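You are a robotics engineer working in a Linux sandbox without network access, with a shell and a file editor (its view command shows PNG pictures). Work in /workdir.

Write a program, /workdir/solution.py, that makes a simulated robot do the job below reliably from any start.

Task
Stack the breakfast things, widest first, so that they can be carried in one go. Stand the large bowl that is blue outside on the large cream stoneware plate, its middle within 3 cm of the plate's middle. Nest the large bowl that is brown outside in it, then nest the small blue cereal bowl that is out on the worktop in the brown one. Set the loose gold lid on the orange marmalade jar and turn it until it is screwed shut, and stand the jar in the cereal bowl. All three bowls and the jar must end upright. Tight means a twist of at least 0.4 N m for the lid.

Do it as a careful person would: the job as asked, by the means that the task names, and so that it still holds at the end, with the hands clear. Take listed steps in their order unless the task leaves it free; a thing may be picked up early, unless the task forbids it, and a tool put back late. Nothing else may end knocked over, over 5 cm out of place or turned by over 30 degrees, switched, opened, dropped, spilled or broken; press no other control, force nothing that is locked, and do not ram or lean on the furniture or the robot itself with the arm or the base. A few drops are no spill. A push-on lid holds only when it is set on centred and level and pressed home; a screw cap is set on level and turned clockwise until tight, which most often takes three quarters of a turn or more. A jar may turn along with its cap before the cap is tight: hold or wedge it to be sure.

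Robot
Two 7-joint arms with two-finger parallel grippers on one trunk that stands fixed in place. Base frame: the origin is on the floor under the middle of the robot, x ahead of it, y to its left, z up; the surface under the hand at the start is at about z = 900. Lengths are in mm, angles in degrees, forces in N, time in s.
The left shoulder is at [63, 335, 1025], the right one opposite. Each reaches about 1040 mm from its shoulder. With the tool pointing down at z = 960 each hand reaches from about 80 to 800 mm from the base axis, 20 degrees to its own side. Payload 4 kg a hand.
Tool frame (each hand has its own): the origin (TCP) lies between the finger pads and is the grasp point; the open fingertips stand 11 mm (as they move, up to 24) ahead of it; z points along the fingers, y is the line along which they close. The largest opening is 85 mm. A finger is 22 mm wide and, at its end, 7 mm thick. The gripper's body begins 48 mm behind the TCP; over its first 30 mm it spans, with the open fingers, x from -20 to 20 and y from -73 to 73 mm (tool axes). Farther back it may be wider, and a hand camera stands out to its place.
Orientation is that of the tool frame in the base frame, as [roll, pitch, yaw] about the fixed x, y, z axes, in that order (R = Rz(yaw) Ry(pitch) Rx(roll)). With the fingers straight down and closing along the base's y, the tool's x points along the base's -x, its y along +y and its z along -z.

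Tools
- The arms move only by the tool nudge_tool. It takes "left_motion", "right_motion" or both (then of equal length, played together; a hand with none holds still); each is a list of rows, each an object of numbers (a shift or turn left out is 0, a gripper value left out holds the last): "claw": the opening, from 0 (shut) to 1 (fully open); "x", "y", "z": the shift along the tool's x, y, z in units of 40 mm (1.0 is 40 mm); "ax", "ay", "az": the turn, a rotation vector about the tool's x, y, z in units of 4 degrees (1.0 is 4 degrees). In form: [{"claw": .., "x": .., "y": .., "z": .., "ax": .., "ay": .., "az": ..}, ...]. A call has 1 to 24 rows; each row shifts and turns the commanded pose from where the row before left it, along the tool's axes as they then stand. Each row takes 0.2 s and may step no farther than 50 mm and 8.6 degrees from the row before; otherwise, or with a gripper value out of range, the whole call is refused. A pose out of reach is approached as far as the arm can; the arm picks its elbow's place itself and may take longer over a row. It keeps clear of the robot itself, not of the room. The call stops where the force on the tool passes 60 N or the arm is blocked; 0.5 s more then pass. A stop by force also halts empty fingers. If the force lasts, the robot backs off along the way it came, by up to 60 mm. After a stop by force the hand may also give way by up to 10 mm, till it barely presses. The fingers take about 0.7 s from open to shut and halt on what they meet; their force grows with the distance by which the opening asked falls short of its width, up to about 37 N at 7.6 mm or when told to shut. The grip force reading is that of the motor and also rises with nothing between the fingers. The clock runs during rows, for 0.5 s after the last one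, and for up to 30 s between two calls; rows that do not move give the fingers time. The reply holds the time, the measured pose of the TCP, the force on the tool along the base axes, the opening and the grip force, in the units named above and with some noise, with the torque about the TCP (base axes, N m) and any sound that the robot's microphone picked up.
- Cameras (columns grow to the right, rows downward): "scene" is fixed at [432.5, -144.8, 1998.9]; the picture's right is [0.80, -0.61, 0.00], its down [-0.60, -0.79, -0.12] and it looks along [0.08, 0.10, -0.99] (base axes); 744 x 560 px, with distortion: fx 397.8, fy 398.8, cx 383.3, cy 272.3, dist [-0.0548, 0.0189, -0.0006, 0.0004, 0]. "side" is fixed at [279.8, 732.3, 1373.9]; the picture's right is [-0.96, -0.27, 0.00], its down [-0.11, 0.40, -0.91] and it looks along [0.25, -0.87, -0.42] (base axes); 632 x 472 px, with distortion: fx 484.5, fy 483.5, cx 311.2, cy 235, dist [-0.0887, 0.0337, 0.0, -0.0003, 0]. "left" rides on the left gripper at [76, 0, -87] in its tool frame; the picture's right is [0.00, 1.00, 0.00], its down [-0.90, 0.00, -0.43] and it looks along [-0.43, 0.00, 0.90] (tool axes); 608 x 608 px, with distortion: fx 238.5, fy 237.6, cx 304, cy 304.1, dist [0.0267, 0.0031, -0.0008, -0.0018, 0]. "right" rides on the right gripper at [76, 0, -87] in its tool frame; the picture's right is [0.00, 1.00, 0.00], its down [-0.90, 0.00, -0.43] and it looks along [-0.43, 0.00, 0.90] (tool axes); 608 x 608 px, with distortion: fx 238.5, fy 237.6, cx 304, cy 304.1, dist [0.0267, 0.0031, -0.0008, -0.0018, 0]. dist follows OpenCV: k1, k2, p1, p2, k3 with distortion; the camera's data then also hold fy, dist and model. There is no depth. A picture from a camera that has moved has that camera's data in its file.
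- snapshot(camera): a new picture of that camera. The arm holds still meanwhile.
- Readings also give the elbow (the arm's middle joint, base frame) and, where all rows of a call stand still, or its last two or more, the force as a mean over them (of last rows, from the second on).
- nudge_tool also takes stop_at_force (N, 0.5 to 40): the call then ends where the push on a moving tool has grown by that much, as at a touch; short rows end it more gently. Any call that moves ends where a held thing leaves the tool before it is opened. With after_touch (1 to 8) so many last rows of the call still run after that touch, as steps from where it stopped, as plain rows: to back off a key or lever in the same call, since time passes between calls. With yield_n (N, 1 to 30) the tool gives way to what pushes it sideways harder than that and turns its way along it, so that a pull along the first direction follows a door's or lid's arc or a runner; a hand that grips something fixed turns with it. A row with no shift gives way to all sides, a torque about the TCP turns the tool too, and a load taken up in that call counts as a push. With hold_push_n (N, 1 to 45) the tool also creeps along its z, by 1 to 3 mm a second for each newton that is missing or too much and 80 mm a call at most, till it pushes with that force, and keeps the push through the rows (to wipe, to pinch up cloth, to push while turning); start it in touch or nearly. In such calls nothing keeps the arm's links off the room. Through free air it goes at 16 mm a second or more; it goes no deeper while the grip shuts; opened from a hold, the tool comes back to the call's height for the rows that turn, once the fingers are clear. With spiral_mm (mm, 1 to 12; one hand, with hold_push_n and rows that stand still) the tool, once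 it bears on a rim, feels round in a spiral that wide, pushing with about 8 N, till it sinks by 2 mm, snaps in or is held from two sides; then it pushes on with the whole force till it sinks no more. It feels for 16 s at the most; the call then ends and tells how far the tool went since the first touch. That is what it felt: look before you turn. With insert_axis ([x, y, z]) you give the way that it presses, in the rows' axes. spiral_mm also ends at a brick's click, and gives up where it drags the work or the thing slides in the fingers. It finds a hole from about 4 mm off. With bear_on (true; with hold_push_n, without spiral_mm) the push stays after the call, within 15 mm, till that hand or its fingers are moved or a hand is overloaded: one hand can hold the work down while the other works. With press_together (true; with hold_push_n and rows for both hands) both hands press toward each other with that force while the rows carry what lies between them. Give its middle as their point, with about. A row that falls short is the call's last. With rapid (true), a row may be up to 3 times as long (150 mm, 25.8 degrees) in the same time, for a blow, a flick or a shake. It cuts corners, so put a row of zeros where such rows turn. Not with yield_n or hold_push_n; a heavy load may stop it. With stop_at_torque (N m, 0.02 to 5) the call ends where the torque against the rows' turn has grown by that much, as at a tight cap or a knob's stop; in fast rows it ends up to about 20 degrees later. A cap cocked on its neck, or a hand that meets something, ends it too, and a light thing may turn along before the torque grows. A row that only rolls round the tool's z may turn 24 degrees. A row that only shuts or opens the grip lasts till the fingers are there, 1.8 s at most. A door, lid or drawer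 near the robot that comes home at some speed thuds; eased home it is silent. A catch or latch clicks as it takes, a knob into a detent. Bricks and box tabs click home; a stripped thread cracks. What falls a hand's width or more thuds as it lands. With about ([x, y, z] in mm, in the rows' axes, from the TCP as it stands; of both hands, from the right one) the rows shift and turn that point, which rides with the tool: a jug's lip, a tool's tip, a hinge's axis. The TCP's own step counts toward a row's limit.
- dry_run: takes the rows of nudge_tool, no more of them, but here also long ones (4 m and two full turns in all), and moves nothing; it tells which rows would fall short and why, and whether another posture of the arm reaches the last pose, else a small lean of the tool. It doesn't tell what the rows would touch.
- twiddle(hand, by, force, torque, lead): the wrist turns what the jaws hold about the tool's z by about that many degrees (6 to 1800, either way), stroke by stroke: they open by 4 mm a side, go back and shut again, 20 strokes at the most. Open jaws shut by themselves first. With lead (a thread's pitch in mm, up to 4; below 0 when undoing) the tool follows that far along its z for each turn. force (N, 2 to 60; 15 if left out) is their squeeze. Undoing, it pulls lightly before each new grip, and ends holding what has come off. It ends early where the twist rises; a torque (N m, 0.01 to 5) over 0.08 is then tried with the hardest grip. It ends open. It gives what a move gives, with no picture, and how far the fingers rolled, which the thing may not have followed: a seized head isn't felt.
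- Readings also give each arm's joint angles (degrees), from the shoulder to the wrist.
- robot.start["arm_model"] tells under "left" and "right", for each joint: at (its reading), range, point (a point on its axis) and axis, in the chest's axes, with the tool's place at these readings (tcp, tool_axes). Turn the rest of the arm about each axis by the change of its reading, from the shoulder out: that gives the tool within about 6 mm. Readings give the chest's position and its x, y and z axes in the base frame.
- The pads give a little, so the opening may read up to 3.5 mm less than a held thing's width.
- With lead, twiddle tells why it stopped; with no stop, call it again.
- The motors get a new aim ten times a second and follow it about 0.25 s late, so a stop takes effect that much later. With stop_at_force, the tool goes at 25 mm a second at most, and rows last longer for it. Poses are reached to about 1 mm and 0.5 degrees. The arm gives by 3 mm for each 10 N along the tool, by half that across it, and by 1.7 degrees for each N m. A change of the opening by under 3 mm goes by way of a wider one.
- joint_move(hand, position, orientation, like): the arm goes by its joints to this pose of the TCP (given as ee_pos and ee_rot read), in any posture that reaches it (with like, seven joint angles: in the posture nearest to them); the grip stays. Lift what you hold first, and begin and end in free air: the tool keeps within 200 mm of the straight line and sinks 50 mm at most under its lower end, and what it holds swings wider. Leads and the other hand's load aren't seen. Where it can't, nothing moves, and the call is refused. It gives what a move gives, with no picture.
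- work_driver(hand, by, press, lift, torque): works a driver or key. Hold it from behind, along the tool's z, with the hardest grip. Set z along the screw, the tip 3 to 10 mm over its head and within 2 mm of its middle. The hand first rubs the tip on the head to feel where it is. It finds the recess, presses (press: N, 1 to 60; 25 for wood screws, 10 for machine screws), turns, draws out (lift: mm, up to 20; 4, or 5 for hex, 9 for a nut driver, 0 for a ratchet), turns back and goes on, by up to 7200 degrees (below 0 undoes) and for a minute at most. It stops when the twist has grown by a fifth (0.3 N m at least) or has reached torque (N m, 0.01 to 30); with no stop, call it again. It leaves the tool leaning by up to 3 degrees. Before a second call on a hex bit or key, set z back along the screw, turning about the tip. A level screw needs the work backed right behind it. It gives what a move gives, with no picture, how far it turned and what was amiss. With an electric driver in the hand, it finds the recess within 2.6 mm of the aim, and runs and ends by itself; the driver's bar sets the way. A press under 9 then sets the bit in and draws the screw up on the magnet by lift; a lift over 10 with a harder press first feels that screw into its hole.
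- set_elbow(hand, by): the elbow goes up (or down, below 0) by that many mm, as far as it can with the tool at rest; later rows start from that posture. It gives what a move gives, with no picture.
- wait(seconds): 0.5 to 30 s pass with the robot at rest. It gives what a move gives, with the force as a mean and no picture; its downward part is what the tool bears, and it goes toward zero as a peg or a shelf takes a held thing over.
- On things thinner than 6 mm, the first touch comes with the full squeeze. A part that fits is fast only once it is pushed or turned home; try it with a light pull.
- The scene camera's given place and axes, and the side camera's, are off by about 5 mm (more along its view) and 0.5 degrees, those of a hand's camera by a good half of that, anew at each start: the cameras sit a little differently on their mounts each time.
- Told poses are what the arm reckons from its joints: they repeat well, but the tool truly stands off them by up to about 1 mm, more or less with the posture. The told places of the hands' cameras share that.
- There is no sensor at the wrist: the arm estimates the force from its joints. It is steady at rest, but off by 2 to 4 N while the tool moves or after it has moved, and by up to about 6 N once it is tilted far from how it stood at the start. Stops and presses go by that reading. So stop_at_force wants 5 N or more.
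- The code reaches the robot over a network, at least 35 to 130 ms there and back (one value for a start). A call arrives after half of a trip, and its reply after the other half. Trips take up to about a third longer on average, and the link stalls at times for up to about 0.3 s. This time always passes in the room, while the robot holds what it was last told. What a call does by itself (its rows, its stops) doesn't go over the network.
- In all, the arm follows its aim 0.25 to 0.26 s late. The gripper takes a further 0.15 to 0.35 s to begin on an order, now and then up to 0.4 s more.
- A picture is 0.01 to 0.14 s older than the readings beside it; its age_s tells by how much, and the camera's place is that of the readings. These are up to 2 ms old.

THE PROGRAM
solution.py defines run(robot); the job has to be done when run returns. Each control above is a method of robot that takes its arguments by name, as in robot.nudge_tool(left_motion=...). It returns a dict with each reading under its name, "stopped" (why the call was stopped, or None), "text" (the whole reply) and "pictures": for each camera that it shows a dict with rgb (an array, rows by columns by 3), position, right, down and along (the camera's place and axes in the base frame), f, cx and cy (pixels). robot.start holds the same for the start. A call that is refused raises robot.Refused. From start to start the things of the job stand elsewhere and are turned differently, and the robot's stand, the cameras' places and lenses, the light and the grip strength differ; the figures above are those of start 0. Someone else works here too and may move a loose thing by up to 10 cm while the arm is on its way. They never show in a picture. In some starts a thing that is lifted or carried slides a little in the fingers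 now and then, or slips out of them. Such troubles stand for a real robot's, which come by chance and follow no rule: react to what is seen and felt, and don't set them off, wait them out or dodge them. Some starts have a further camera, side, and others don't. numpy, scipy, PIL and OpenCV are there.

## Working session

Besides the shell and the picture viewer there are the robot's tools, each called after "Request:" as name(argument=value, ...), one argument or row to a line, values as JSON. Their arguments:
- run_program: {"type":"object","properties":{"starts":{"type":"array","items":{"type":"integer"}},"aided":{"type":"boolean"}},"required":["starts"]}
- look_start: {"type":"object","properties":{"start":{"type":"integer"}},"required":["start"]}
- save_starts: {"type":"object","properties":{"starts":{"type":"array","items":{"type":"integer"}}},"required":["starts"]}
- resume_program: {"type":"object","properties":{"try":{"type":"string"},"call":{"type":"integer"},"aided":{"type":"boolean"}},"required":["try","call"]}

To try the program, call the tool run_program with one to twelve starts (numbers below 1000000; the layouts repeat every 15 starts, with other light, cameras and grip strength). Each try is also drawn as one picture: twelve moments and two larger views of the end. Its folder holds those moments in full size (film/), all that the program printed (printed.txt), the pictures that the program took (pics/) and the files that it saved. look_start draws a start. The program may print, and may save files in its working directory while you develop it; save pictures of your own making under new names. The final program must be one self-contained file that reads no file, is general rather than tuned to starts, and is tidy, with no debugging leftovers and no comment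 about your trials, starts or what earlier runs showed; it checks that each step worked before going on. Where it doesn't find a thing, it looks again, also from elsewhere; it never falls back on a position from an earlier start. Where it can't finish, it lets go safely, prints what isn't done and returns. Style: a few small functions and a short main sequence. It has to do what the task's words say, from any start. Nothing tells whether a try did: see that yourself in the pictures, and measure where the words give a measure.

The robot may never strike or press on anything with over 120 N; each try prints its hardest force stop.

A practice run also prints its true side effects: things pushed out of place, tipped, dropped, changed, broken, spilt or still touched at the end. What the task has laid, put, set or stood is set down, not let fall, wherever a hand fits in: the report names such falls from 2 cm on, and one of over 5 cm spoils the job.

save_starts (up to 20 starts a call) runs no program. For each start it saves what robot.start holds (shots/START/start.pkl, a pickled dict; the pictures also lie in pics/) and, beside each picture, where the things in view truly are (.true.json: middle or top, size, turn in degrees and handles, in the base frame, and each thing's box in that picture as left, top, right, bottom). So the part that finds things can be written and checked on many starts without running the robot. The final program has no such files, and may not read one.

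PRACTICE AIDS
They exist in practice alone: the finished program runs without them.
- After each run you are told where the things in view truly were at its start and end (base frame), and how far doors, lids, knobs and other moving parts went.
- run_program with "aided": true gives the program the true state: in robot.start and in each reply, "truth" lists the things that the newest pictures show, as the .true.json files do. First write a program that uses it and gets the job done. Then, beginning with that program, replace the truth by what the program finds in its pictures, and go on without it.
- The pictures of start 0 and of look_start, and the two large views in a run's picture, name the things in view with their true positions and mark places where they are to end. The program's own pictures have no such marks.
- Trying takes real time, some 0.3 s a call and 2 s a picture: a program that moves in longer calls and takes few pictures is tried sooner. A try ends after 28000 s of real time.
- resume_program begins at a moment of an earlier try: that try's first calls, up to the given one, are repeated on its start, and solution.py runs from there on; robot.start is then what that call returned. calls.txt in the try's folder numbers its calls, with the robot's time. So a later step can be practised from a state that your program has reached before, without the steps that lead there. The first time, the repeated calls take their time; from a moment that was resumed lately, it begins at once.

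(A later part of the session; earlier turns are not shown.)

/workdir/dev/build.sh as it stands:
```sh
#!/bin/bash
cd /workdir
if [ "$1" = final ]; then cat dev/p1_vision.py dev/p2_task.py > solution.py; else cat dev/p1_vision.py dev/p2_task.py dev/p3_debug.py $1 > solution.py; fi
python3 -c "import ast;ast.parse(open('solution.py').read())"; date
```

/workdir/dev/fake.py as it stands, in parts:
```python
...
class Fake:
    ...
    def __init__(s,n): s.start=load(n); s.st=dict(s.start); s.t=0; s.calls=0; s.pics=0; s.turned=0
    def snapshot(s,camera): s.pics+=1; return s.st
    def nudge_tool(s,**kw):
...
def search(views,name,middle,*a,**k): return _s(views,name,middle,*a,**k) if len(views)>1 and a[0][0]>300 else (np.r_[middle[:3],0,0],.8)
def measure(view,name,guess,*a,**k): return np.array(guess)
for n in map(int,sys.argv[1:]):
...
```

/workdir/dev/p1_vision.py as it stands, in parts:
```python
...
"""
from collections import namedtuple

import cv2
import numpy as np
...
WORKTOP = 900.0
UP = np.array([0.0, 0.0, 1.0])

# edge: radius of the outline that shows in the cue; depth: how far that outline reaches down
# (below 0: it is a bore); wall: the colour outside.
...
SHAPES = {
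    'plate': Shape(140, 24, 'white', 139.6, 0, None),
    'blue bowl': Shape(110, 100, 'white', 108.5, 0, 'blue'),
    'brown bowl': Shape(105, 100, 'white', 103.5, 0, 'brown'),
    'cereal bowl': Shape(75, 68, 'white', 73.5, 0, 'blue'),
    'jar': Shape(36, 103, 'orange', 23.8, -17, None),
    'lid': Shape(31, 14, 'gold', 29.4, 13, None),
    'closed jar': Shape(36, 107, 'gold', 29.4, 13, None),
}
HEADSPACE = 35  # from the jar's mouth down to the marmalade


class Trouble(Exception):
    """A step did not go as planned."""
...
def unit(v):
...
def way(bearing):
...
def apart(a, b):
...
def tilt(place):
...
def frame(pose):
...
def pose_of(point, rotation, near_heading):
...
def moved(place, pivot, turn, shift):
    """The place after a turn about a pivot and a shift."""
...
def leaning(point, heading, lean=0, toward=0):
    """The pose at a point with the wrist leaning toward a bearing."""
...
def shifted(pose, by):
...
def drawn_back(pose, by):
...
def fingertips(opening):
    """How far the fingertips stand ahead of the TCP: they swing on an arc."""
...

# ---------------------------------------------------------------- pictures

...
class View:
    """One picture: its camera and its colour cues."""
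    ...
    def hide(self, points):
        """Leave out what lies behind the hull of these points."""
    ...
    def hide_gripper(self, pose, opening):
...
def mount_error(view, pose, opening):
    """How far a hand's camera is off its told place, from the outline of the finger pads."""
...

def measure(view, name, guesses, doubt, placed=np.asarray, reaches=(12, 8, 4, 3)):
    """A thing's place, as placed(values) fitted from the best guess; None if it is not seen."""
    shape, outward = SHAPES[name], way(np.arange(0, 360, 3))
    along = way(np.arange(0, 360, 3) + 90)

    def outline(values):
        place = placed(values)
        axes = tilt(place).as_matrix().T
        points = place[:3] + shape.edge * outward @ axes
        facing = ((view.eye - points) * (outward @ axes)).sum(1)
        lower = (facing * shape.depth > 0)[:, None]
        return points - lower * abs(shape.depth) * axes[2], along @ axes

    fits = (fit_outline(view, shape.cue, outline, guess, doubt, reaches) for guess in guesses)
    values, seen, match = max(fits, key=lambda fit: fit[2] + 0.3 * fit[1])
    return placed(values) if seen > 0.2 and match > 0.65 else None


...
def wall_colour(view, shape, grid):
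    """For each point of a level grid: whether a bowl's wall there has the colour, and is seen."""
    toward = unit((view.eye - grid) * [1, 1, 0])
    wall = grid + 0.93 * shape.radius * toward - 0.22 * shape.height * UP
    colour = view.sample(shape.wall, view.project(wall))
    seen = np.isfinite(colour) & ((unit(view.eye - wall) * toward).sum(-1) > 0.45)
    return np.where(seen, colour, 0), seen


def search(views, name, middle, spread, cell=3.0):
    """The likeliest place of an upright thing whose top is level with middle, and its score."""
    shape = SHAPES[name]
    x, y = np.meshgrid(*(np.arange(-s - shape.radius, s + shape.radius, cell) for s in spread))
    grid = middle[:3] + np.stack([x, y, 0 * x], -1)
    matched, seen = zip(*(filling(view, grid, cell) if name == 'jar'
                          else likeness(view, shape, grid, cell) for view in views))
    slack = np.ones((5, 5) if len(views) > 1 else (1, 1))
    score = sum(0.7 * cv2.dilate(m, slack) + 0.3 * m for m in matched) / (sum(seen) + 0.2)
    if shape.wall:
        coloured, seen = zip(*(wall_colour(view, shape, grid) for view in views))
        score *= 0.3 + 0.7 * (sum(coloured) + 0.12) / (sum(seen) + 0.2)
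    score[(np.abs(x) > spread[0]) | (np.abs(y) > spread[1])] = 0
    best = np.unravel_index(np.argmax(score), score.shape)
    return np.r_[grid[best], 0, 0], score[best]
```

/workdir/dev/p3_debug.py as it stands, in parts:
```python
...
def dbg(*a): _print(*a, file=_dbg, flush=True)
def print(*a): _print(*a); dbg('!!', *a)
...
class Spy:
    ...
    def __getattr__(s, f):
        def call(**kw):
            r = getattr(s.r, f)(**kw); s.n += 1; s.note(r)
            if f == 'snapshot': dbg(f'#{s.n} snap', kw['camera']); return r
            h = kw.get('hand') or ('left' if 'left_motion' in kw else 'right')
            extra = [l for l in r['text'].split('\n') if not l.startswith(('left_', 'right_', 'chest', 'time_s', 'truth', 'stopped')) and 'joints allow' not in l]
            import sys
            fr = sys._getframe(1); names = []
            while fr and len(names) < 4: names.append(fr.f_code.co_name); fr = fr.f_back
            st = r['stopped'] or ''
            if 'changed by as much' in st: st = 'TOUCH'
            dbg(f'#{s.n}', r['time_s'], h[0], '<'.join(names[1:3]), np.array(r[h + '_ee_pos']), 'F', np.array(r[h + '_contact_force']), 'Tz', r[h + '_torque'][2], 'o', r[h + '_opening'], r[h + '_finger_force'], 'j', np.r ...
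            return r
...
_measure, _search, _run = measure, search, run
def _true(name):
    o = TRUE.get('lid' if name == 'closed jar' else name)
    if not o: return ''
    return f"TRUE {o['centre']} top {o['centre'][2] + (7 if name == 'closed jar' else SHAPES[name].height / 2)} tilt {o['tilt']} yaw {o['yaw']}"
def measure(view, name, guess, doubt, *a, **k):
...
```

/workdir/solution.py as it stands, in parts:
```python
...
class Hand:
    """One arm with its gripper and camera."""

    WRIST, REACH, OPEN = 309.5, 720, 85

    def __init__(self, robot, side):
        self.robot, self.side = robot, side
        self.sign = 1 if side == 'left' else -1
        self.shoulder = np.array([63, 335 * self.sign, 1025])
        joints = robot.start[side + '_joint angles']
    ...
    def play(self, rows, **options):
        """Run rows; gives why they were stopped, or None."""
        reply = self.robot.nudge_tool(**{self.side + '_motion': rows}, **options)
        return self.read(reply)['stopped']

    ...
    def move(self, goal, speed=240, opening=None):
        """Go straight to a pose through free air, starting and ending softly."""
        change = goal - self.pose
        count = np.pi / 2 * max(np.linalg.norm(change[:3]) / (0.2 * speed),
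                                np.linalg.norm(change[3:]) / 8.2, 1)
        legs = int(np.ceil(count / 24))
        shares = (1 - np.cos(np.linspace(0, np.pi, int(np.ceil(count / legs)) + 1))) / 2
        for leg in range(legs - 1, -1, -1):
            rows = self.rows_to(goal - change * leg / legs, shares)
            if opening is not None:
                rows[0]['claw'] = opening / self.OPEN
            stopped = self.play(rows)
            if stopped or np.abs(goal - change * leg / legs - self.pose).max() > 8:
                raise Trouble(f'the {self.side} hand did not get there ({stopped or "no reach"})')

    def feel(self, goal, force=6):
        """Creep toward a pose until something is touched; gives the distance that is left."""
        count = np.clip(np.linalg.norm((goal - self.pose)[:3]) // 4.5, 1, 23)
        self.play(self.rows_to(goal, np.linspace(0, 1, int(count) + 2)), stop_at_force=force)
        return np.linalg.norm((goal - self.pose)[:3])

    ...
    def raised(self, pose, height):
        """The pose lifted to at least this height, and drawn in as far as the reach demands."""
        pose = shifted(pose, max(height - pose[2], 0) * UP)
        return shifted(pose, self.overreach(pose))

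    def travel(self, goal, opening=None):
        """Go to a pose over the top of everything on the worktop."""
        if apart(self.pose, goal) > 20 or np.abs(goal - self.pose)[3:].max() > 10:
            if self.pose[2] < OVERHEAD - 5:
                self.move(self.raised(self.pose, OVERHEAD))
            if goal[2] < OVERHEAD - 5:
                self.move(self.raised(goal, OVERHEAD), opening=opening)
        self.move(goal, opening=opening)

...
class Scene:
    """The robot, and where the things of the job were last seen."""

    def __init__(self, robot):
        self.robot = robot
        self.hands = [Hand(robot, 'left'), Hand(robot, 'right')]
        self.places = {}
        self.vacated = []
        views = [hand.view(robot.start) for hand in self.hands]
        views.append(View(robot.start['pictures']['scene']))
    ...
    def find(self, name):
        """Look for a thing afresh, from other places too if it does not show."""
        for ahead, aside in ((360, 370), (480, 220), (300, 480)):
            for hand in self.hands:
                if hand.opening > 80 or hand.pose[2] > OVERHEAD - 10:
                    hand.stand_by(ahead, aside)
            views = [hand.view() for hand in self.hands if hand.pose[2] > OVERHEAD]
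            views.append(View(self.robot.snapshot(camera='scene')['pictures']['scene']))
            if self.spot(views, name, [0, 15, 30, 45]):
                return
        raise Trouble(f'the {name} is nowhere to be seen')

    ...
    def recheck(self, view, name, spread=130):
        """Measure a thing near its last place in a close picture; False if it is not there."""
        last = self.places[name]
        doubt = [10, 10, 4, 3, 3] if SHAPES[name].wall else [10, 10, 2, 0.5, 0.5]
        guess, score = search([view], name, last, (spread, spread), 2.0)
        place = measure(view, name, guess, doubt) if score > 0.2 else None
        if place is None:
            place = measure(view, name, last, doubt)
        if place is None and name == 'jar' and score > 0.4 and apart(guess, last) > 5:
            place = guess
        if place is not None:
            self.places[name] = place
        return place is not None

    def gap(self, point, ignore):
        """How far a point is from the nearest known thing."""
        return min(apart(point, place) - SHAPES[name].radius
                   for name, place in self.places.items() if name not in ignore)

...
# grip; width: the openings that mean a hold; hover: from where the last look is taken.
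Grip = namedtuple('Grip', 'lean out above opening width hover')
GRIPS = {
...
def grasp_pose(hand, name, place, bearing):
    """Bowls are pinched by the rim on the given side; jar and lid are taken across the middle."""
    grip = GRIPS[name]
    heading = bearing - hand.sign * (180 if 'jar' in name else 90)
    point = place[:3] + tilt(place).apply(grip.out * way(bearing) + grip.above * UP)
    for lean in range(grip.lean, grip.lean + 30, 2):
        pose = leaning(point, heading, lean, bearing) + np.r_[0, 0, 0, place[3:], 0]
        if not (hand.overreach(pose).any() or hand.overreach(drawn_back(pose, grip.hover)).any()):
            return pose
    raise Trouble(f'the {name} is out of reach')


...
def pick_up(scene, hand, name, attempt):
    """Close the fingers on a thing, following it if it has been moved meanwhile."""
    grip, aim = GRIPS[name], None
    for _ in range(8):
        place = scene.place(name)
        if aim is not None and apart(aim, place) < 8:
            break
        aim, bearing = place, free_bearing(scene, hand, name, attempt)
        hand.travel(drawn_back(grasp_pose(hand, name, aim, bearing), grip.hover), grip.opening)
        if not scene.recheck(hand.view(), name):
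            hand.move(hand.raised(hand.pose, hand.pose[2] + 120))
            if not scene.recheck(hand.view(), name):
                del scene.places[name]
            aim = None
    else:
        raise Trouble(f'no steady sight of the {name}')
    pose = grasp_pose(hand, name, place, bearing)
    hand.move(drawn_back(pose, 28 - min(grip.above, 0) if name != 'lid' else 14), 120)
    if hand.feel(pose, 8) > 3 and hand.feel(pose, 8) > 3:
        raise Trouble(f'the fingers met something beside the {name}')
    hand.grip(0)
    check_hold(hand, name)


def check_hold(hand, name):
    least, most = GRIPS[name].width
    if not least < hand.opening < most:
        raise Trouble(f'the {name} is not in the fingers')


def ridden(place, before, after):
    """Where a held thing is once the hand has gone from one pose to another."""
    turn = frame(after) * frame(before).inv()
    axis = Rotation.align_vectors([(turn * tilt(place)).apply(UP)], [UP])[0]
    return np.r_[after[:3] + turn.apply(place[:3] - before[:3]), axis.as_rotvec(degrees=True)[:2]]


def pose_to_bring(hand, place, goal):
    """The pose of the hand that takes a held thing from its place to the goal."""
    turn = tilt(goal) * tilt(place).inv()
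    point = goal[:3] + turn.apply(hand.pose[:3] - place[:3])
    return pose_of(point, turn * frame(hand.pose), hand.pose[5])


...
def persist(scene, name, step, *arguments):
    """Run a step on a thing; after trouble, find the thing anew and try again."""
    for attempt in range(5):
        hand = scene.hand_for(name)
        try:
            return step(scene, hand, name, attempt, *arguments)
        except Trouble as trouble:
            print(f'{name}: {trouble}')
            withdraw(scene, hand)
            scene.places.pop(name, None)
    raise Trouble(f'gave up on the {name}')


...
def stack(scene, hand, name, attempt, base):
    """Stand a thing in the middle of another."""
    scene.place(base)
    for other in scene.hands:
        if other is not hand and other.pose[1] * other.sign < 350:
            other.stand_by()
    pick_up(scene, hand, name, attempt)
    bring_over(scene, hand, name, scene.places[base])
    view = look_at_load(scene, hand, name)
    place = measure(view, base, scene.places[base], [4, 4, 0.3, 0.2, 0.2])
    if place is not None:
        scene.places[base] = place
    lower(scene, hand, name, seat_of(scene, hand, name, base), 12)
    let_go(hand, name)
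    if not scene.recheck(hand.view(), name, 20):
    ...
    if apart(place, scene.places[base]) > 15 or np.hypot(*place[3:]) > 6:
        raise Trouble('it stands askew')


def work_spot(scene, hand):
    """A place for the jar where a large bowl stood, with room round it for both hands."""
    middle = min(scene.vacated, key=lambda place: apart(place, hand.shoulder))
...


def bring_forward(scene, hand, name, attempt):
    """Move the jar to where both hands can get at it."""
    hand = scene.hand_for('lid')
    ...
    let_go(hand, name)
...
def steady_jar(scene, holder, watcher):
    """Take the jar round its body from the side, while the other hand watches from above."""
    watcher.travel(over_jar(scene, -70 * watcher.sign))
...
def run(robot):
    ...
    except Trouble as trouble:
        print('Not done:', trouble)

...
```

```bash
cd /workdir && cp dev/p2_task.py dev/p2_old.py && cat > dev/p2_task.py <<'E'


# ---------------------------------------------------------------- hands

class Hand:
    """One arm with its gripper and camera."""

    OPEN = 85
    WRIST = 309.5  # from the TCP back to the wrist
    NEAR, FAR = 285, 720  # how near to the shoulder the wrist may come, and how far it reaches
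    OVERHEAD = WORKTOP + 210  # an empty hand clears everything at this height

    def __init__(self, robot, side):
        self.robot, self.side = robot, side
        self.sign = 1 if side == 'left' else -1
        self.shoulder = np.array([63, 335 * self.sign, 1025])
        joints = robot.start[side + '_joint angles']
        self.pose = leaning(np.zeros(3), -self.sign * (joints[0] - joints[2] + joints[6]))
        self.mount = None
        self.taken_from = None
        self.read(robot.start)

    def read(self, reply):
        rotation = Rotation.from_euler('xyz', reply[self.side + '_ee_rot'], degrees=True)
        self.pose = pose_of(reply[self.side + '_ee_pos'], rotation, self.pose[5])
        self.opening = reply[self.side + '_opening']
        self.twist = reply[self.side + '_torque'][2]
        return reply

    def view(self, reply=None):
        reply = reply or self.robot.snapshot(camera=self.side)
        view = View(reply['pictures'][self.side])
        if self.mount is None and self.opening > 80:
            self.mount = mount_error(view, self.pose, self.opening)
        if self.mount is not None:
            view.eye += frame(self.pose).apply(self.mount)
        view.hide_gripper(self.pose, self.opening)
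        return view

    def play(self, rows, **options):
        """Run rows; gives why they were stopped, or None."""
        try:
            reply = self.robot.nudge_tool(**{self.side + '_motion': rows}, **options)
        except self.robot.Refused as refusal:
            raise Trouble(f'a move was refused ({refusal})') from None
        return self.read(reply)['stopped']

    def rows_to(self, goal, shares):
        poses = [self.pose + (goal - self.pose) * share for share in shares]
        steps = [np.r_[frame(a).inv().apply(b[:3] - a[:3]) / 40,
                       (frame(a).inv() * frame(b)).as_rotvec(degrees=True) / 4]
                 for a, b in zip(poses, poses[1:])]
        return [dict(zip(('x', 'y', 'z', 'ax', 'ay', 'az'), step.tolist())) for step in steps]

    def move(self, goal, speed=240, opening=None):
        """Go straight to a pose through free air, starting and ending softly."""
        change = goal - self.pose
        count = np.pi / 2 * max(np.linalg.norm(change[:3]) / (0.2 * speed),
                                np.linalg.norm(change[3:]) / (0.034 * speed), 1)
        legs = int(np.ceil(count / 24))
        shares = (1 - np.cos(np.linspace(0, np.pi, int(np.ceil(count / legs)) + 1))) / 2
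        for leg in range(legs - 1, -1, -1):
            rows = self.rows_to(goal - change * leg / legs, shares)
            if opening is not None:
                rows[0]['claw'] = opening / self.OPEN
            stopped = self.play(rows)
            if stopped or np.abs(goal - change * leg / legs - self.pose).max() > 8:
                raise Trouble(f'the {self.side} hand did not get there ({stopped or "fell short"})')

    def feel(self, goal, force):
        """Creep toward a pose until something is touched; gives the distance that is left."""
        count = np.clip(np.linalg.norm((goal - self.pose)[:3]) // 4.5, 1, 23)
        self.play(self.rows_to(goal, np.linspace(0, 1, int(count) + 2)), stop_at_force=force)
        return np.linalg.norm((goal - self.pose)[:3])

    def reach_round(self, goal, name):
        """Creep to a pose with the open fingers on both sides of a thing."""
        if all(self.feel(goal, 8) > 3.5 for _ in range(2)):
            raise Trouble(f'the fingers met something at the {name}')

    def grip(self, opening):
        self.play([{'claw': min(opening / self.OPEN, 1)}])

    def arm(self, pose):
        """From the shoulder to the wrist."""
        return drawn_back(pose, self.WRIST)[:3] - self.shoulder

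    def raised(self, pose, height):
        """The pose lifted to at least this height, and drawn in as far as the reach demands."""
        pose = shifted(pose, max(height - pose[2], 0) * UP)
        arm = self.arm(pose)
        excess = np.hypot(*arm[:2]) - np.sqrt(max(self.FAR ** 2 - arm[2] ** 2, 0))
        return shifted(pose, -max(excess, 0) * unit(arm * LEVEL))

    def travel(self, goal, opening=None):
        """Go to a pose over the top of everything on the worktop."""
        if apart(self.pose, goal) > 20 or np.abs(goal - self.pose)[3:].max() > 10:
            if self.pose[2] < self.OVERHEAD - 5:
                self.move(self.raised(self.pose, self.OVERHEAD))
            self.move(self.raised(goal, self.OVERHEAD), opening=opening)
        if opening is not None or np.abs(goal - self.pose).max() > 3:
            self.move(goal, 100, opening)

    def stand_by(self, ahead=360, aside=370):
        point = [ahead, aside * self.sign, WORKTOP + 320]
        self.travel(leaning(point, 65 * self.sign, 13, 155 * self.sign))


# ---------------------------------------------------------------- the things on the worktop

class Scene:
    """The robot, and where the things of the job were last seen."""

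    def __init__(self, robot):
        self.robot = robot
        self.hands = [Hand(robot, 'left'), Hand(robot, 'right')]
        self.places = {}
        self.lost = set(SHAPES)
        views = [hand.view(robot.start) for hand in self.hands]
        views.append(View(robot.start['pictures']['scene']))
        for name in SHAPES:
            if name != 'closed jar':
                self.spot(views, name, [0])

    def spot(self, views, name, levels):
        """Search for a thing that stands this much above the worktop, round its last place."""
        middle, spread = (600, 0), (380, 640)
        if name in self.places:
            middle, spread = self.places[name][:2], (400, 400)
        tops = (np.r_[middle, WORKTOP + SHAPES[name].height + level] for level in levels)
        place, score = max((search(views, name, top, spread) for top in tops),
                           key=lambda found: found[1])
        if score > 0.4:
            self.places[name] = place
            self.lost.discard(name)

    def place(self, name):
        """Where a thing is. A lost one is looked for afresh, from several places if need be."""
        for ahead, aside in ((360, 370), (480, 220), (300, 480)):
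            if name in self.lost:
                for hand in self.hands:
                    hand.stand_by(ahead, aside)
                views = [hand.view() for hand in self.hands]
                views.append(View(self.robot.snapshot(camera='scene')['pictures']['scene']))
                self.spot(views, name, range(0, 100, 16))
        if name in self.lost:
            raise Trouble(f'the {name} is nowhere to be seen')
        return self.places[name]

    def hand_for(self, point):
        """The hand on that side; the other one makes room."""
        hand, other = sorted(self.hands, key=lambda hand: apart(hand.shoulder, point))
        if other.pose[1] * other.sign < 350:
            other.stand_by()
        return hand

    def recheck(self, view, name, spread=130, settled=False):
        """Measure a thing near its last place in a close picture; False if it is not there."""
        last = self.places[name]
        doubt = [10, 10, 4, 3, 3] if SHAPES[name].wall else [10, 10, 2, 0.5, 0.5]
        if settled:
            doubt[2:] = 0.3, 0.2, 0.2
        guess, score = search([view], name, last, (spread, spread), 2.0)
        place = measure(view, name, [last, guess], doubt)
        if place is None and SHAPES[name].wall and not settled:
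            tipped = [np.r_[at[:3], 14 * way(bearing)[:2]]
                      for at in (last, guess) for bearing in range(0, 360, 60)]
            place = measure(view, name, tipped, [15, 15, 10, 8, 8], reaches=WIDE)
        if place is None and name == 'jar' and score > 0.4 and apart(guess, last) > 8:
            place = guess
        if place is not None:
            self.places[name] = place
        return place is not None

    def inspect(self, hand, name, spread=130):
        """Measure a thing from where the empty hand is, or else from higher up."""
        if not self.recheck(hand.view(), name, spread):
            hand.move(hand.raised(hand.pose, hand.pose[2] + 110))
            if not self.recheck(hand.view(), name):
                raise Trouble(f'the {name} is not where it was')

    def gap(self, point, ignore):
        """How far a point is from the nearest known thing."""
        return min((apart(point, place) - SHAPES[name].radius
                    for name, place in self.places.items() if name not in ignore), default=np.inf)

    def hurdle(self, name, end):
        """The highest known top that a thing passes over on its straight way to the end."""
        line = np.linspace(self.places[name][:2], end[:2], 40)
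        tops = [place[2] for other, place in self.places.items() if other != name
                and np.hypot(*(line - place[:2]).T).min() - SHAPES[other].radius
                < SHAPES[name].radius + 20]
        return max(tops, default=WORKTOP)


# ---------------------------------------------------------------- picking up

# lean: of the wrist; out, above: the TCP from the middle of the thing's top; opening: before the
# grip; width: the openings that mean a hold; hover: how far back the hand stops to look.
Grip = namedtuple('Grip', 'lean out above opening width hover')
GRIPS = {
    'blue bowl': Grip(22, 105, -22, 46, (2, 30), 77),
    'brown bowl': Grip(22, 100, -22, 46, (2, 30), 77),
    'cereal bowl': Grip(22, 72, -10, 46, (2, 30), 62),
    'jar': Grip(25, 5, 2, 85, (48, 76), 62),
    'lid': Grip(0, 0, 7, 85, (56, 65), 45),
    'closed jar': Grip(25, 5, -1, 85, (56, 76), 55),
}


def grasp_pose(hand, name, place, bearing):
    """Bowls are pinched by the rim on the given side; jar and lid are taken across the middle."""
    grip = GRIPS[name]
    heading = bearing - hand.sign * (180 if 'jar' in name else 90)
    point = place[:3] + tilt(place).apply(grip.out * way(bearing) + grip.above * UP)
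    for lean in range(grip.lean, grip.lean + 30, 2):
        pose = leaning(point, heading, lean, bearing) + np.r_[0, 0, 0, place[3:], 0]
        if np.linalg.norm(hand.arm(drawn_back(pose, grip.hover))) < hand.FAR:
            break
    return pose


def free_bearing(scene, hand, name, attempt):
    """The side to take a thing from: toward the robot, in reach and clear of its neighbours."""
    place, reach = scene.places[name], SHAPES[name].radius + 35
    liked = 155 + (0, 20, -20)[attempt % 3]
    sides = (90, -90) if 'jar' in name else (0, 180) if name == 'lid' else (0,)
    ignore = ['plate'] + [other for other, at in scene.places.items() if apart(at, place) < 30]

    def cost(bearing):
        fingers = place[:3] + reach * way(hand.sign * bearing + np.array(sides))
        gap = min(scene.gap(finger, ignore) for finger in fingers)
        arm = np.linalg.norm(hand.arm(grasp_pose(hand, name, place, hand.sign * bearing)))
        return abs(bearing - liked) + 3 * max(35 - gap, hand.NEAR - arm, arm - hand.FAR, 0)

    return hand.sign * min(range(105, 230, 5), key=cost)


def approach(scene, hand, name, attempt):
    """Hover by a thing and measure it, following it if it is moved; gives the pose to grasp it."""
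    grip = GRIPS[name]
    for _ in range(6):
        aim, bearing = scene.places[name], free_bearing(scene, hand, name, attempt)
        hand.travel(drawn_back(grasp_pose(hand, name, aim, bearing), grip.hover), grip.opening)
        scene.inspect(hand, name)
        if np.abs(aim - scene.places[name]).max() < 8:
            return grasp_pose(hand, name, scene.places[name], bearing)
    raise Trouble(f'no steady sight of the {name}')


def pick_up(scene, hand, name, pose):
    place = scene.places[name]
    hand.move(drawn_back(pose, fingertips(hand.opening) + 8 - GRIPS[name].above), 100)
    hand.reach_round(pose, name)
    hand.grip(0)
    hand.taken_from = place
    check_hold(hand, name)


def check_hold(hand, name):
    least, most = GRIPS[name].width
    if not least < hand.opening < most:
        hand.taken_from = None
        raise Trouble(f'the {name} is not in the fingers')


# ---------------------------------------------------------------- carrying and setting down

def ridden(place, before, after):
    """Where a held thing is once the hand has gone from one pose to another."""
    return moved(place, before[:3], frame(after) * frame(before).inv(), (after - before)[:3])


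def pose_to_bring(hand, place, goal):
    """The pose of the hand that takes a held thing from its place to the goal."""
    turn = tilt(goal) * tilt(place).inv()
    point = goal[:3] + turn.apply(hand.pose[:3] - place[:3])
    return pose_of(point, turn * frame(hand.pose), hand.pose[5])


def carry(scene, hand, name, pose, speed=150):
    before = hand.pose
    try:
        hand.move(hand.raised(pose, 0), speed)
    finally:
        scene.places[name] = ridden(scene.places[name], before, hand.pose)
    check_hold(hand, name)


def look_at_load(scene, hand, name):
    """Measure how a thing has slid or sagged in the fingers; gives the picture of all else."""
    view, shape, last, tool = hand.view(), SHAPES[name], scene.places[name], frame(hand.pose)
    pivot, guesses, doubt = last[:3], [np.r_[0, 0, z, 0, 0, 0] for z in (0, 10)], [5, 2, 5, 1, 2, 1]
    if shape.wall:
        pivot = last[:3] + shape.edge * tilt(last).apply(
            unit(tilt(last).inv().apply(hand.pose[:3] - last[:3]) * LEVEL))
        middle, rim = tool.inv().apply([last[:3], pivot] - hand.pose[:3])[:, 1]
        inner_pad = np.sign(middle) * (hand.opening / 2 - 1)
        guesses = [[0, inner_pad - rim, 0, np.sign(middle) * sag, 0, 0] for sag in range(-12, 37, 6)]
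        doubt = [1, 0.4, 2, 4, 2, 4]

    def slid(values):
        shift, turn = tool.apply(values.reshape(2, 3))
        return moved(last, pivot, Rotation.from_rotvec(turn, degrees=True), shift)

    place = measure(view, name, guesses, doubt, slid, WIDE)
    if place is None and shape.wall:
        raise Trouble(f'the {name} does not sit well in the fingers')
    place = scene.places[name] = last if place is None else place
    ring = (shape.radius + 2) * way(np.arange(0, 360, 6))
    view.hide(place[:3] + tilt(place).apply(np.vstack([ring, 0.85 * ring - shape.height / 2 * UP])))
    return view


def lift(scene, hand, name, goal):
    """Raise a held thing until it clears all that is on its way, with room for it to sag."""
    height = scene.hurdle(name, goal) + SHAPES[name].height + (50 if SHAPES[name].wall else 30)
    start = scene.places[name]
    carry(scene, hand, name, pose_to_bring(hand, start, np.r_[start[:3] + 20 * UP, goal[3:]]), 80)
    for _ in range(3):
        look_at_load(scene, hand, name)
        if scene.places[name][2] > height - 6:
            return
        carry(scene, hand, name, shifted(hand.pose, (height - scene.places[name][2]) * UP), 110)
    raise Trouble(f'the {name} keeps sliding in the fingers')


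def bring_over(scene, hand, name, goal):
    place = scene.places[name]
    carry(scene, hand, name, pose_to_bring(hand, place, np.r_[goal[:2], place[2], goal[3:]]))


def lower(scene, hand, name, goal):
    """Set a held thing down at the goal by touch; gives how far above the goal it has stayed."""
    if apart(scene.places[name], goal) > 5:
        bring_over(scene, hand, name, goal)
    carry(scene, hand, name, pose_to_bring(hand, scene.places[name], shifted(goal, 28 * UP)), 100)
    look_at_load(scene, hand, name)
    carry(scene, hand, name, pose_to_bring(hand, scene.places[name], shifted(goal, 18 * UP)), 60)
    before, beyond = hand.pose, shifted(hand.pose, -30 * UP)
    if hand.feel(beyond, 6) > 15:
        hand.feel(beyond, 9)
    scene.places[name] = ridden(scene.places[name], before, hand.pose)
    return scene.places[name][2] - goal[2]


def let_go(hand, name):
    hand.grip(hand.opening + 11 if SHAPES[name].wall else hand.OPEN)
    hand.taken_from = None
    hand.move(hand.raised(drawn_back(hand.pose, GRIPS[name].hover + 10), 0), 80)


def put_back(scene, hand, name):
    """After trouble: set a held thing down where it came from, or failing that where it is."""
    try:
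        height = scene.hurdle(name, hand.taken_from) + SHAPES[name].height + 50
        if apart(scene.places[name], hand.taken_from) > 30:
            carry(scene, hand, name, shifted(hand.pose, (height - scene.places[name][2]) * UP), 100)
            bring_over(scene, hand, name, hand.taken_from)
    finally:
        if hand.taken_from is not None:
            drop = scene.places[name][2] - SHAPES[name].height - WORKTOP + 3
            floor = shifted(hand.pose, -drop * UP)
            hand.feel(floor, 8)
            hand.feel(floor, 10)
            let_go(hand, name)


def persist(scene, step, name):
    """Run a step on a thing; after trouble, free the hands, find the thing anew and try again."""
    for attempt in range(6):
        try:
            return step(scene, name, attempt)
        except Trouble as trouble:
            print(f'{name}: {trouble}')
        for hand in scene.hands:
            with suppress(Trouble):
                if hand.taken_from is not None:
                    put_back(scene, hand, name)
                elif hand.pose[2] < hand.OVERHEAD - 5:
                    let_go(hand, name)
        scene.lost.add(name)
    raise Trouble(f'gave up on the {name}')


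# ---------------------------------------------------------------- stacking

# rise: of the thing's top over that of its base; play: how far off the middle it may end.
# A nested bowl is let go tipped (tip) and shifted (back) away from the fingers, which have no
# room between the walls.
Seat = namedtuple('Seat', 'base rise play tip back')
SEATS = {
    'blue bowl': Seat('plate', 84, 15, 0, 0),
    'brown bowl': Seat('blue bowl', 24, 15, 14, 2),
    'cereal bowl': Seat('brown bowl', -22, 15, 12, 8),
    'lid': Seat('jar', 6, 6, 0, 0),
    'closed jar': Seat('cereal bowl', 50, 15, 0, 0),
}


def release_place(scene, hand, name):
    seat = SEATS[name]
    away = unit((scene.places[name] - hand.pose[:5])[:3] * LEVEL)
    middle = scene.places[seat.base][:3] + seat.rise * UP + seat.back * away
    return np.r_[middle, seat.tip * np.cross(UP, away)[:2]]


def misfit(scene, name):
    """How far a thing is off the middle of its seat, off its height and off upright."""
    seat, place = SEATS[name], scene.places[name]
    base = scene.places[seat.base]
    return apart(place, base), abs(place[2] - base[2] - seat.rise), np.hypot(*place[3:])


def is_seated(scene, name, limits):
    return bool(np.all(np.less(misfit(scene, name), limits)))


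def sight_base(scene, hand, name):
    """Look past the held thing at what it is to stand in."""
    base = SEATS[name].base
    if not scene.recheck(look_at_load(scene, hand, name), base, settled=True):
        scene.lost.add(base)
        raise Trouble(f'the {base} is not where it was')


def press_level(scene, hand, name):
    """Push the high side of a nested bowl's rim down with the fingertips."""
    place, radius = scene.places[name], SHAPES[name].radius - 2
    high = -unit(tilt(place).apply(UP) * LEVEL)
    start = place[:3] + tilt(place).apply(radius * high)
    start, end = (leaning(rim + fingertips(0) * UP, hand.pose[5])
                  for rim in (start, place[:3] + radius * high))
    lookout = hand.pose
    hand.move(shifted(start, 30 * UP), opening=0)
    hand.move(shifted(start, 6 * UP), 80)
    if hand.feel(end, 8) > 4:
        hand.feel(end, 10)
    hand.move(shifted(hand.pose, 30 * UP), 80)
    hand.move(lookout)


def stack(scene, name, attempt):
    """Stand a thing upright in the middle of its base."""
    seat = SEATS[name]
    scene.place(seat.base)
    hand = scene.hand_for(scene.place(name))
    pose = approach(scene, hand, name, attempt)
    nearly = (35, 25, 45) if seat.tip else (seat.play, 10, 5)
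    if not is_seated(scene, name, nearly):
        pick_up(scene, hand, name, pose)
        lift(scene, hand, name, release_place(scene, hand, name))
        bring_over(scene, hand, name, release_place(scene, hand, name))
        sight_base(scene, hand, name)
        if lower(scene, hand, name, release_place(scene, hand, name)) < -9:
            print(f'{name}: no touch was felt')
        let_go(hand, name)
        scene.inspect(hand, name, 30)
    for _ in range(4):
        if seat.tip and is_seated(scene, name, nearly) and misfit(scene, name)[2] > 3.5:
            press_level(scene, hand, name)
            scene.inspect(hand, name, 30)
    if not is_seated(scene, name, (seat.play + 2 * attempt, 10, 5 + attempt)):
        raise Trouble('it stands askew')


# ---------------------------------------------------------------- closing the jar

def work_spot(scene):
    """A place for the jar where a large bowl stood, with room round it for both hands."""
    middle = min(scene.vacated, key=lambda place: apart(place, scene.place('lid')))
    liked = middle[:3] + [45, 10 * np.sign(middle[1]), 0]
    spots = [middle[:3] + out * way(bearing) for out in (0, 25, 50) for bearing in range(0, 360, 20)]
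    spot = min(spots, key=lambda s: apart(s, liked) + 3 * max(100 - scene.gap(s, ['jar']), 0))
    return np.r_[spot[:2], WORKTOP + SHAPES['jar'].height, 0, 0]


def bring_forward(scene, name, attempt):
    """Move the jar to where both hands can get at it."""
    scene.place(name)
    spot = work_spot(scene)
    hand = scene.hand_for(spot)
    pick_up(scene, hand, name, approach(scene, hand, name, attempt))
    lift(scene, hand, name, spot)
    lower(scene, hand, name, spot)
    let_go(hand, name)
    scene.inspect(hand, name, 30)
    scene.places[name][2:] = spot[2:]


def camera_over(place, heading):
    """The upright pose with the camera straight above a place."""
    return leaning(np.r_[place[:2], Hand.OVERHEAD] - 76 * way(heading), heading)


def set_lid_on(scene, name, attempt):
    """Put the lid on the jar's neck, rubbing it round if it catches on the rim."""
    scene.place(name)
    hand = scene.hand_for(scene.place('jar'))
    pick_up(scene, hand, name, approach(scene, hand, name, attempt))
    lift(scene, hand, name, release_place(scene, hand, name))
    carry(scene, hand, name, camera_over(scene.places['jar'], 25 * hand.sign + 45))
    sight_base(scene, hand, name)
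    if lower(scene, hand, name, release_place(scene, hand, name)) > 2.5:
        circle = 2.5 / 40 * way(np.arange(0, 721, 40))
        steps = np.diff(circle, axis=0, prepend=0, append=0).tolist()
        hand.play([{'x': x, 'y': y} for x, y, _ in steps], hold_push_n=5)
    let_go(hand, name)
    scene.places[name] = release_place(scene, hand, name)
    scene.inspect(hand, name, 30)
    if not is_seated(scene, name, (SEATS[name].play, 3.5, 4)):
        raise Trouble('it sits askew on the jar')


def steady_jar(scene, holder, watcher, name):
    """Take the jar round its body from the side, while the other hand watches from above."""
    heading = 25 * watcher.sign

    def hold():
        point = np.r_[scene.places[name][:2], WORKTOP + 48] - 4 * way(heading)
        return leaning(point, heading, 76, heading + 180)

    watcher.travel(camera_over(scene.places[name], -70 * watcher.sign), watcher.OPEN)
    scene.inspect(watcher, name)
    holder.travel(leaning([300, 50 * holder.sign, WORKTOP + 300], heading), holder.OPEN)
    holder.move(shifted(drawn_back(hold(), 70), 160 * UP))
    holder.move(drawn_back(hold(), 70), 100)
    scene.inspect(watcher, name)
    holder.move(drawn_back(hold(), 55), 100)
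    holder.reach_round(hold(), name)
    holder.grip(0)
    check_hold(holder, name)


def release_jar(holder):
    if holder.pose[2] < holder.OVERHEAD:
        holder.grip(holder.OPEN)
        holder.move(drawn_back(holder.pose, 75), 100)
        holder.move(holder.raised(holder.pose, holder.OVERHEAD + 30))
    holder.stand_by()


def turn_lid(scene, hand, name):
    """Screw the lid down in quarter turns until it is tight."""
    start = 25 * hand.sign + 45
    hand.move(leaning(scene.places[name][:3] + 100 * UP, start))
    hand.move(leaning(scene.places[name][:3] + 40 * UP, start), 100)
    scene.inspect(hand, name, 20)
    hand.reach_round(leaning(scene.places[name][:3] + 6 * UP, start), name)
    for _ in range(8):
        hand.grip(0)
        check_hold(hand, 'lid')
        if hand.play([{'az': 1.5, 'z': 0.05 / 40}] * 15, stop_at_torque=0.6):
            break
        hand.grip(hand.opening + 12)
        hand.play([{'az': (hand.pose[5] - start) / 20}] * 5)
    for _ in range(8):
        hand.play([{'az': 0.25}, {}, {}])
        dbg('PROOF', hand.pose[5], scene.robot.last['left_torque'], scene.robot.last['right_torque'])
        if hand.twist > 1.0:
            break


def screw_shut(scene, name, attempt):
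    hand = scene.hand_for(scene.place(name))
    holder, = (other for other in scene.hands if other is not hand)
    try:
        steady_jar(scene, holder, hand, name)
        turn_lid(scene, hand, name)
    finally:
        hand.grip(hand.OPEN)
        hand.move(hand.raised(hand.pose, hand.OVERHEAD))
        release_jar(holder)


def close_jar(scene):
    persist(scene, bring_forward, 'jar')
    persist(scene, set_lid_on, 'lid')
    scene.places['closed jar'] = scene.places.pop('lid')
    del scene.places['jar']
    scene.lost.discard('closed jar')
    persist(scene, screw_shut, 'closed jar')


def run(robot):
    scene = Scene(robot)
    try:
        scene.vacated = [scene.place('blue bowl'), scene.place('brown bowl')]
        for name in ('blue bowl', 'brown bowl', 'cereal bowl'):
            persist(scene, stack, name)
        close_jar(scene)
        persist(scene, stack, 'closed jar')
    except Trouble as trouble:
        print('Not done:', trouble)
    for hand in scene.hands:
        with suppress(Trouble):
            hand.stand_by()
E
python3 - <<'E'
s=open('/workdir/dev/p1_vision.py').read()
s=s.replace("from collections import namedtuple\n","from collections import namedtuple\nfrom contextlib import suppress\n")
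s=s.replace("UP = np.array([0.0, 0.0, 1.0])\n","UP = np.array([0.0, 0.0, 1.0])\nLEVEL = 1 - UP\n").replace("* [1, 1, 0])","* LEVEL)")
s=s.replace("HEADSPACE = 35  # from the jar's mouth down to the marmalade\n","HEADSPACE = 35  # from the jar's mouth down to the marmalade\nCLOSE, WIDE = (12, 8, 4, 3), (24, 16, 10, 8, 6, 4, 3)  # pixels searched for edges, round by round\n").replace("reaches=(12, 8, 4, 3)","reaches=CLOSE")
open('/workdir/dev/p1_vision.py','w').write(s)
s=open('/workdir/dev/p3_debug.py').read()
a=s.index('def measure('); b=s.index('def search(')
s=s[:a]+'''_fit, FITS = fit_outline, []
def fit_outline(*a):
    r = _fit(*a); FITS.append(r); return r
def measure(view, name, guesses, doubt, placed=np.asarray, reaches=CLOSE):
    FITS.clear()
    p = _measure(view, name, guesses, doubt, placed, reaches)
    b = max(FITS, key=lambda f: f[2] + 0.3 * f[1])
    g = np.array(guesses[0]) if placed is np.asarray else placed(np.zeros(6))
    dbg('    M', name, g, '->', p, f'seen {b[1]:.2f} match {b[2]:.2f}', _true(name)); return p
'''+s[b:]
s=s.replace('''f"TRUE {o['centre']} top''','''f"TRUE {np.array(o['centre']).astype(int)} top''')
open('/workdir/dev/p3_debug.py','w').write(s)
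s=open('/workdir/dev/fake.py').read()
s=s.replace("def measure(view,name,guess,*a,**k): return np.array(guess)","def measure(view,name,guess,doubt,placed=None,*a,**k):\n    if placed: return placed(np.zeros(6))\n    return np.array(guess[0])*[1,1,1,.4,.4]\ndbg=print")
s=s.replace("def snapshot(s,camera): s.pics+=1; return s.st","def snapshot(s,camera): s.pics+=1; return {'pictures':s.st['pictures']}")
open('/workdir/dev/fake.py','w').write(s)
E
python3 dev/fake.py 0 3 13 | grep -v PROOF; dev/build.sh
```

```text
blue bowl: no touch was felt
blue bowl: it stands askew
blue bowl: no touch was felt
blue bowl: it stands askew
blue bowl: no touch was felt
blue bowl: it stands askew
blue bowl: no touch was felt
blue bowl: it stands askew
blue bowl: no touch was felt
blue bowl: it stands askew
blue bowl: no touch was felt
blue bowl: it stands askew
Not done: gave up on the blue bowl
0 time 201 calls 99 pics 51
blue bowl: no touch was felt
blue bowl: it stands askew
blue bowl: no touch was felt
blue bowl: it stands askew
blue bowl: no touch was felt
blue bowl: it stands askew
blue bowl: no touch was felt
blue bowl: it stands askew
blue bowl: no touch was felt
blue bowl: it stands askew
blue bowl: no touch was felt
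blue bowl: it stands askew
Not done: gave up on the blue bowl
3 time 206 calls 100 pics 51
blue bowl: no touch was felt
blue bowl: it stands askew
blue bowl: no touch was felt
blue bowl: it stands askew
blue bowl: no touch was felt
blue bowl: it stands askew
blue bowl: no touch was felt
blue bowl: it stands askew
blue bowl: no touch was felt
blue bowl: it stands askew
blue bowl: no touch was felt
blue bowl: it stands askew
Not done: gave up on the blue bowl
13 time 194 calls 99 pics 51
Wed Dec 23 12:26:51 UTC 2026
```

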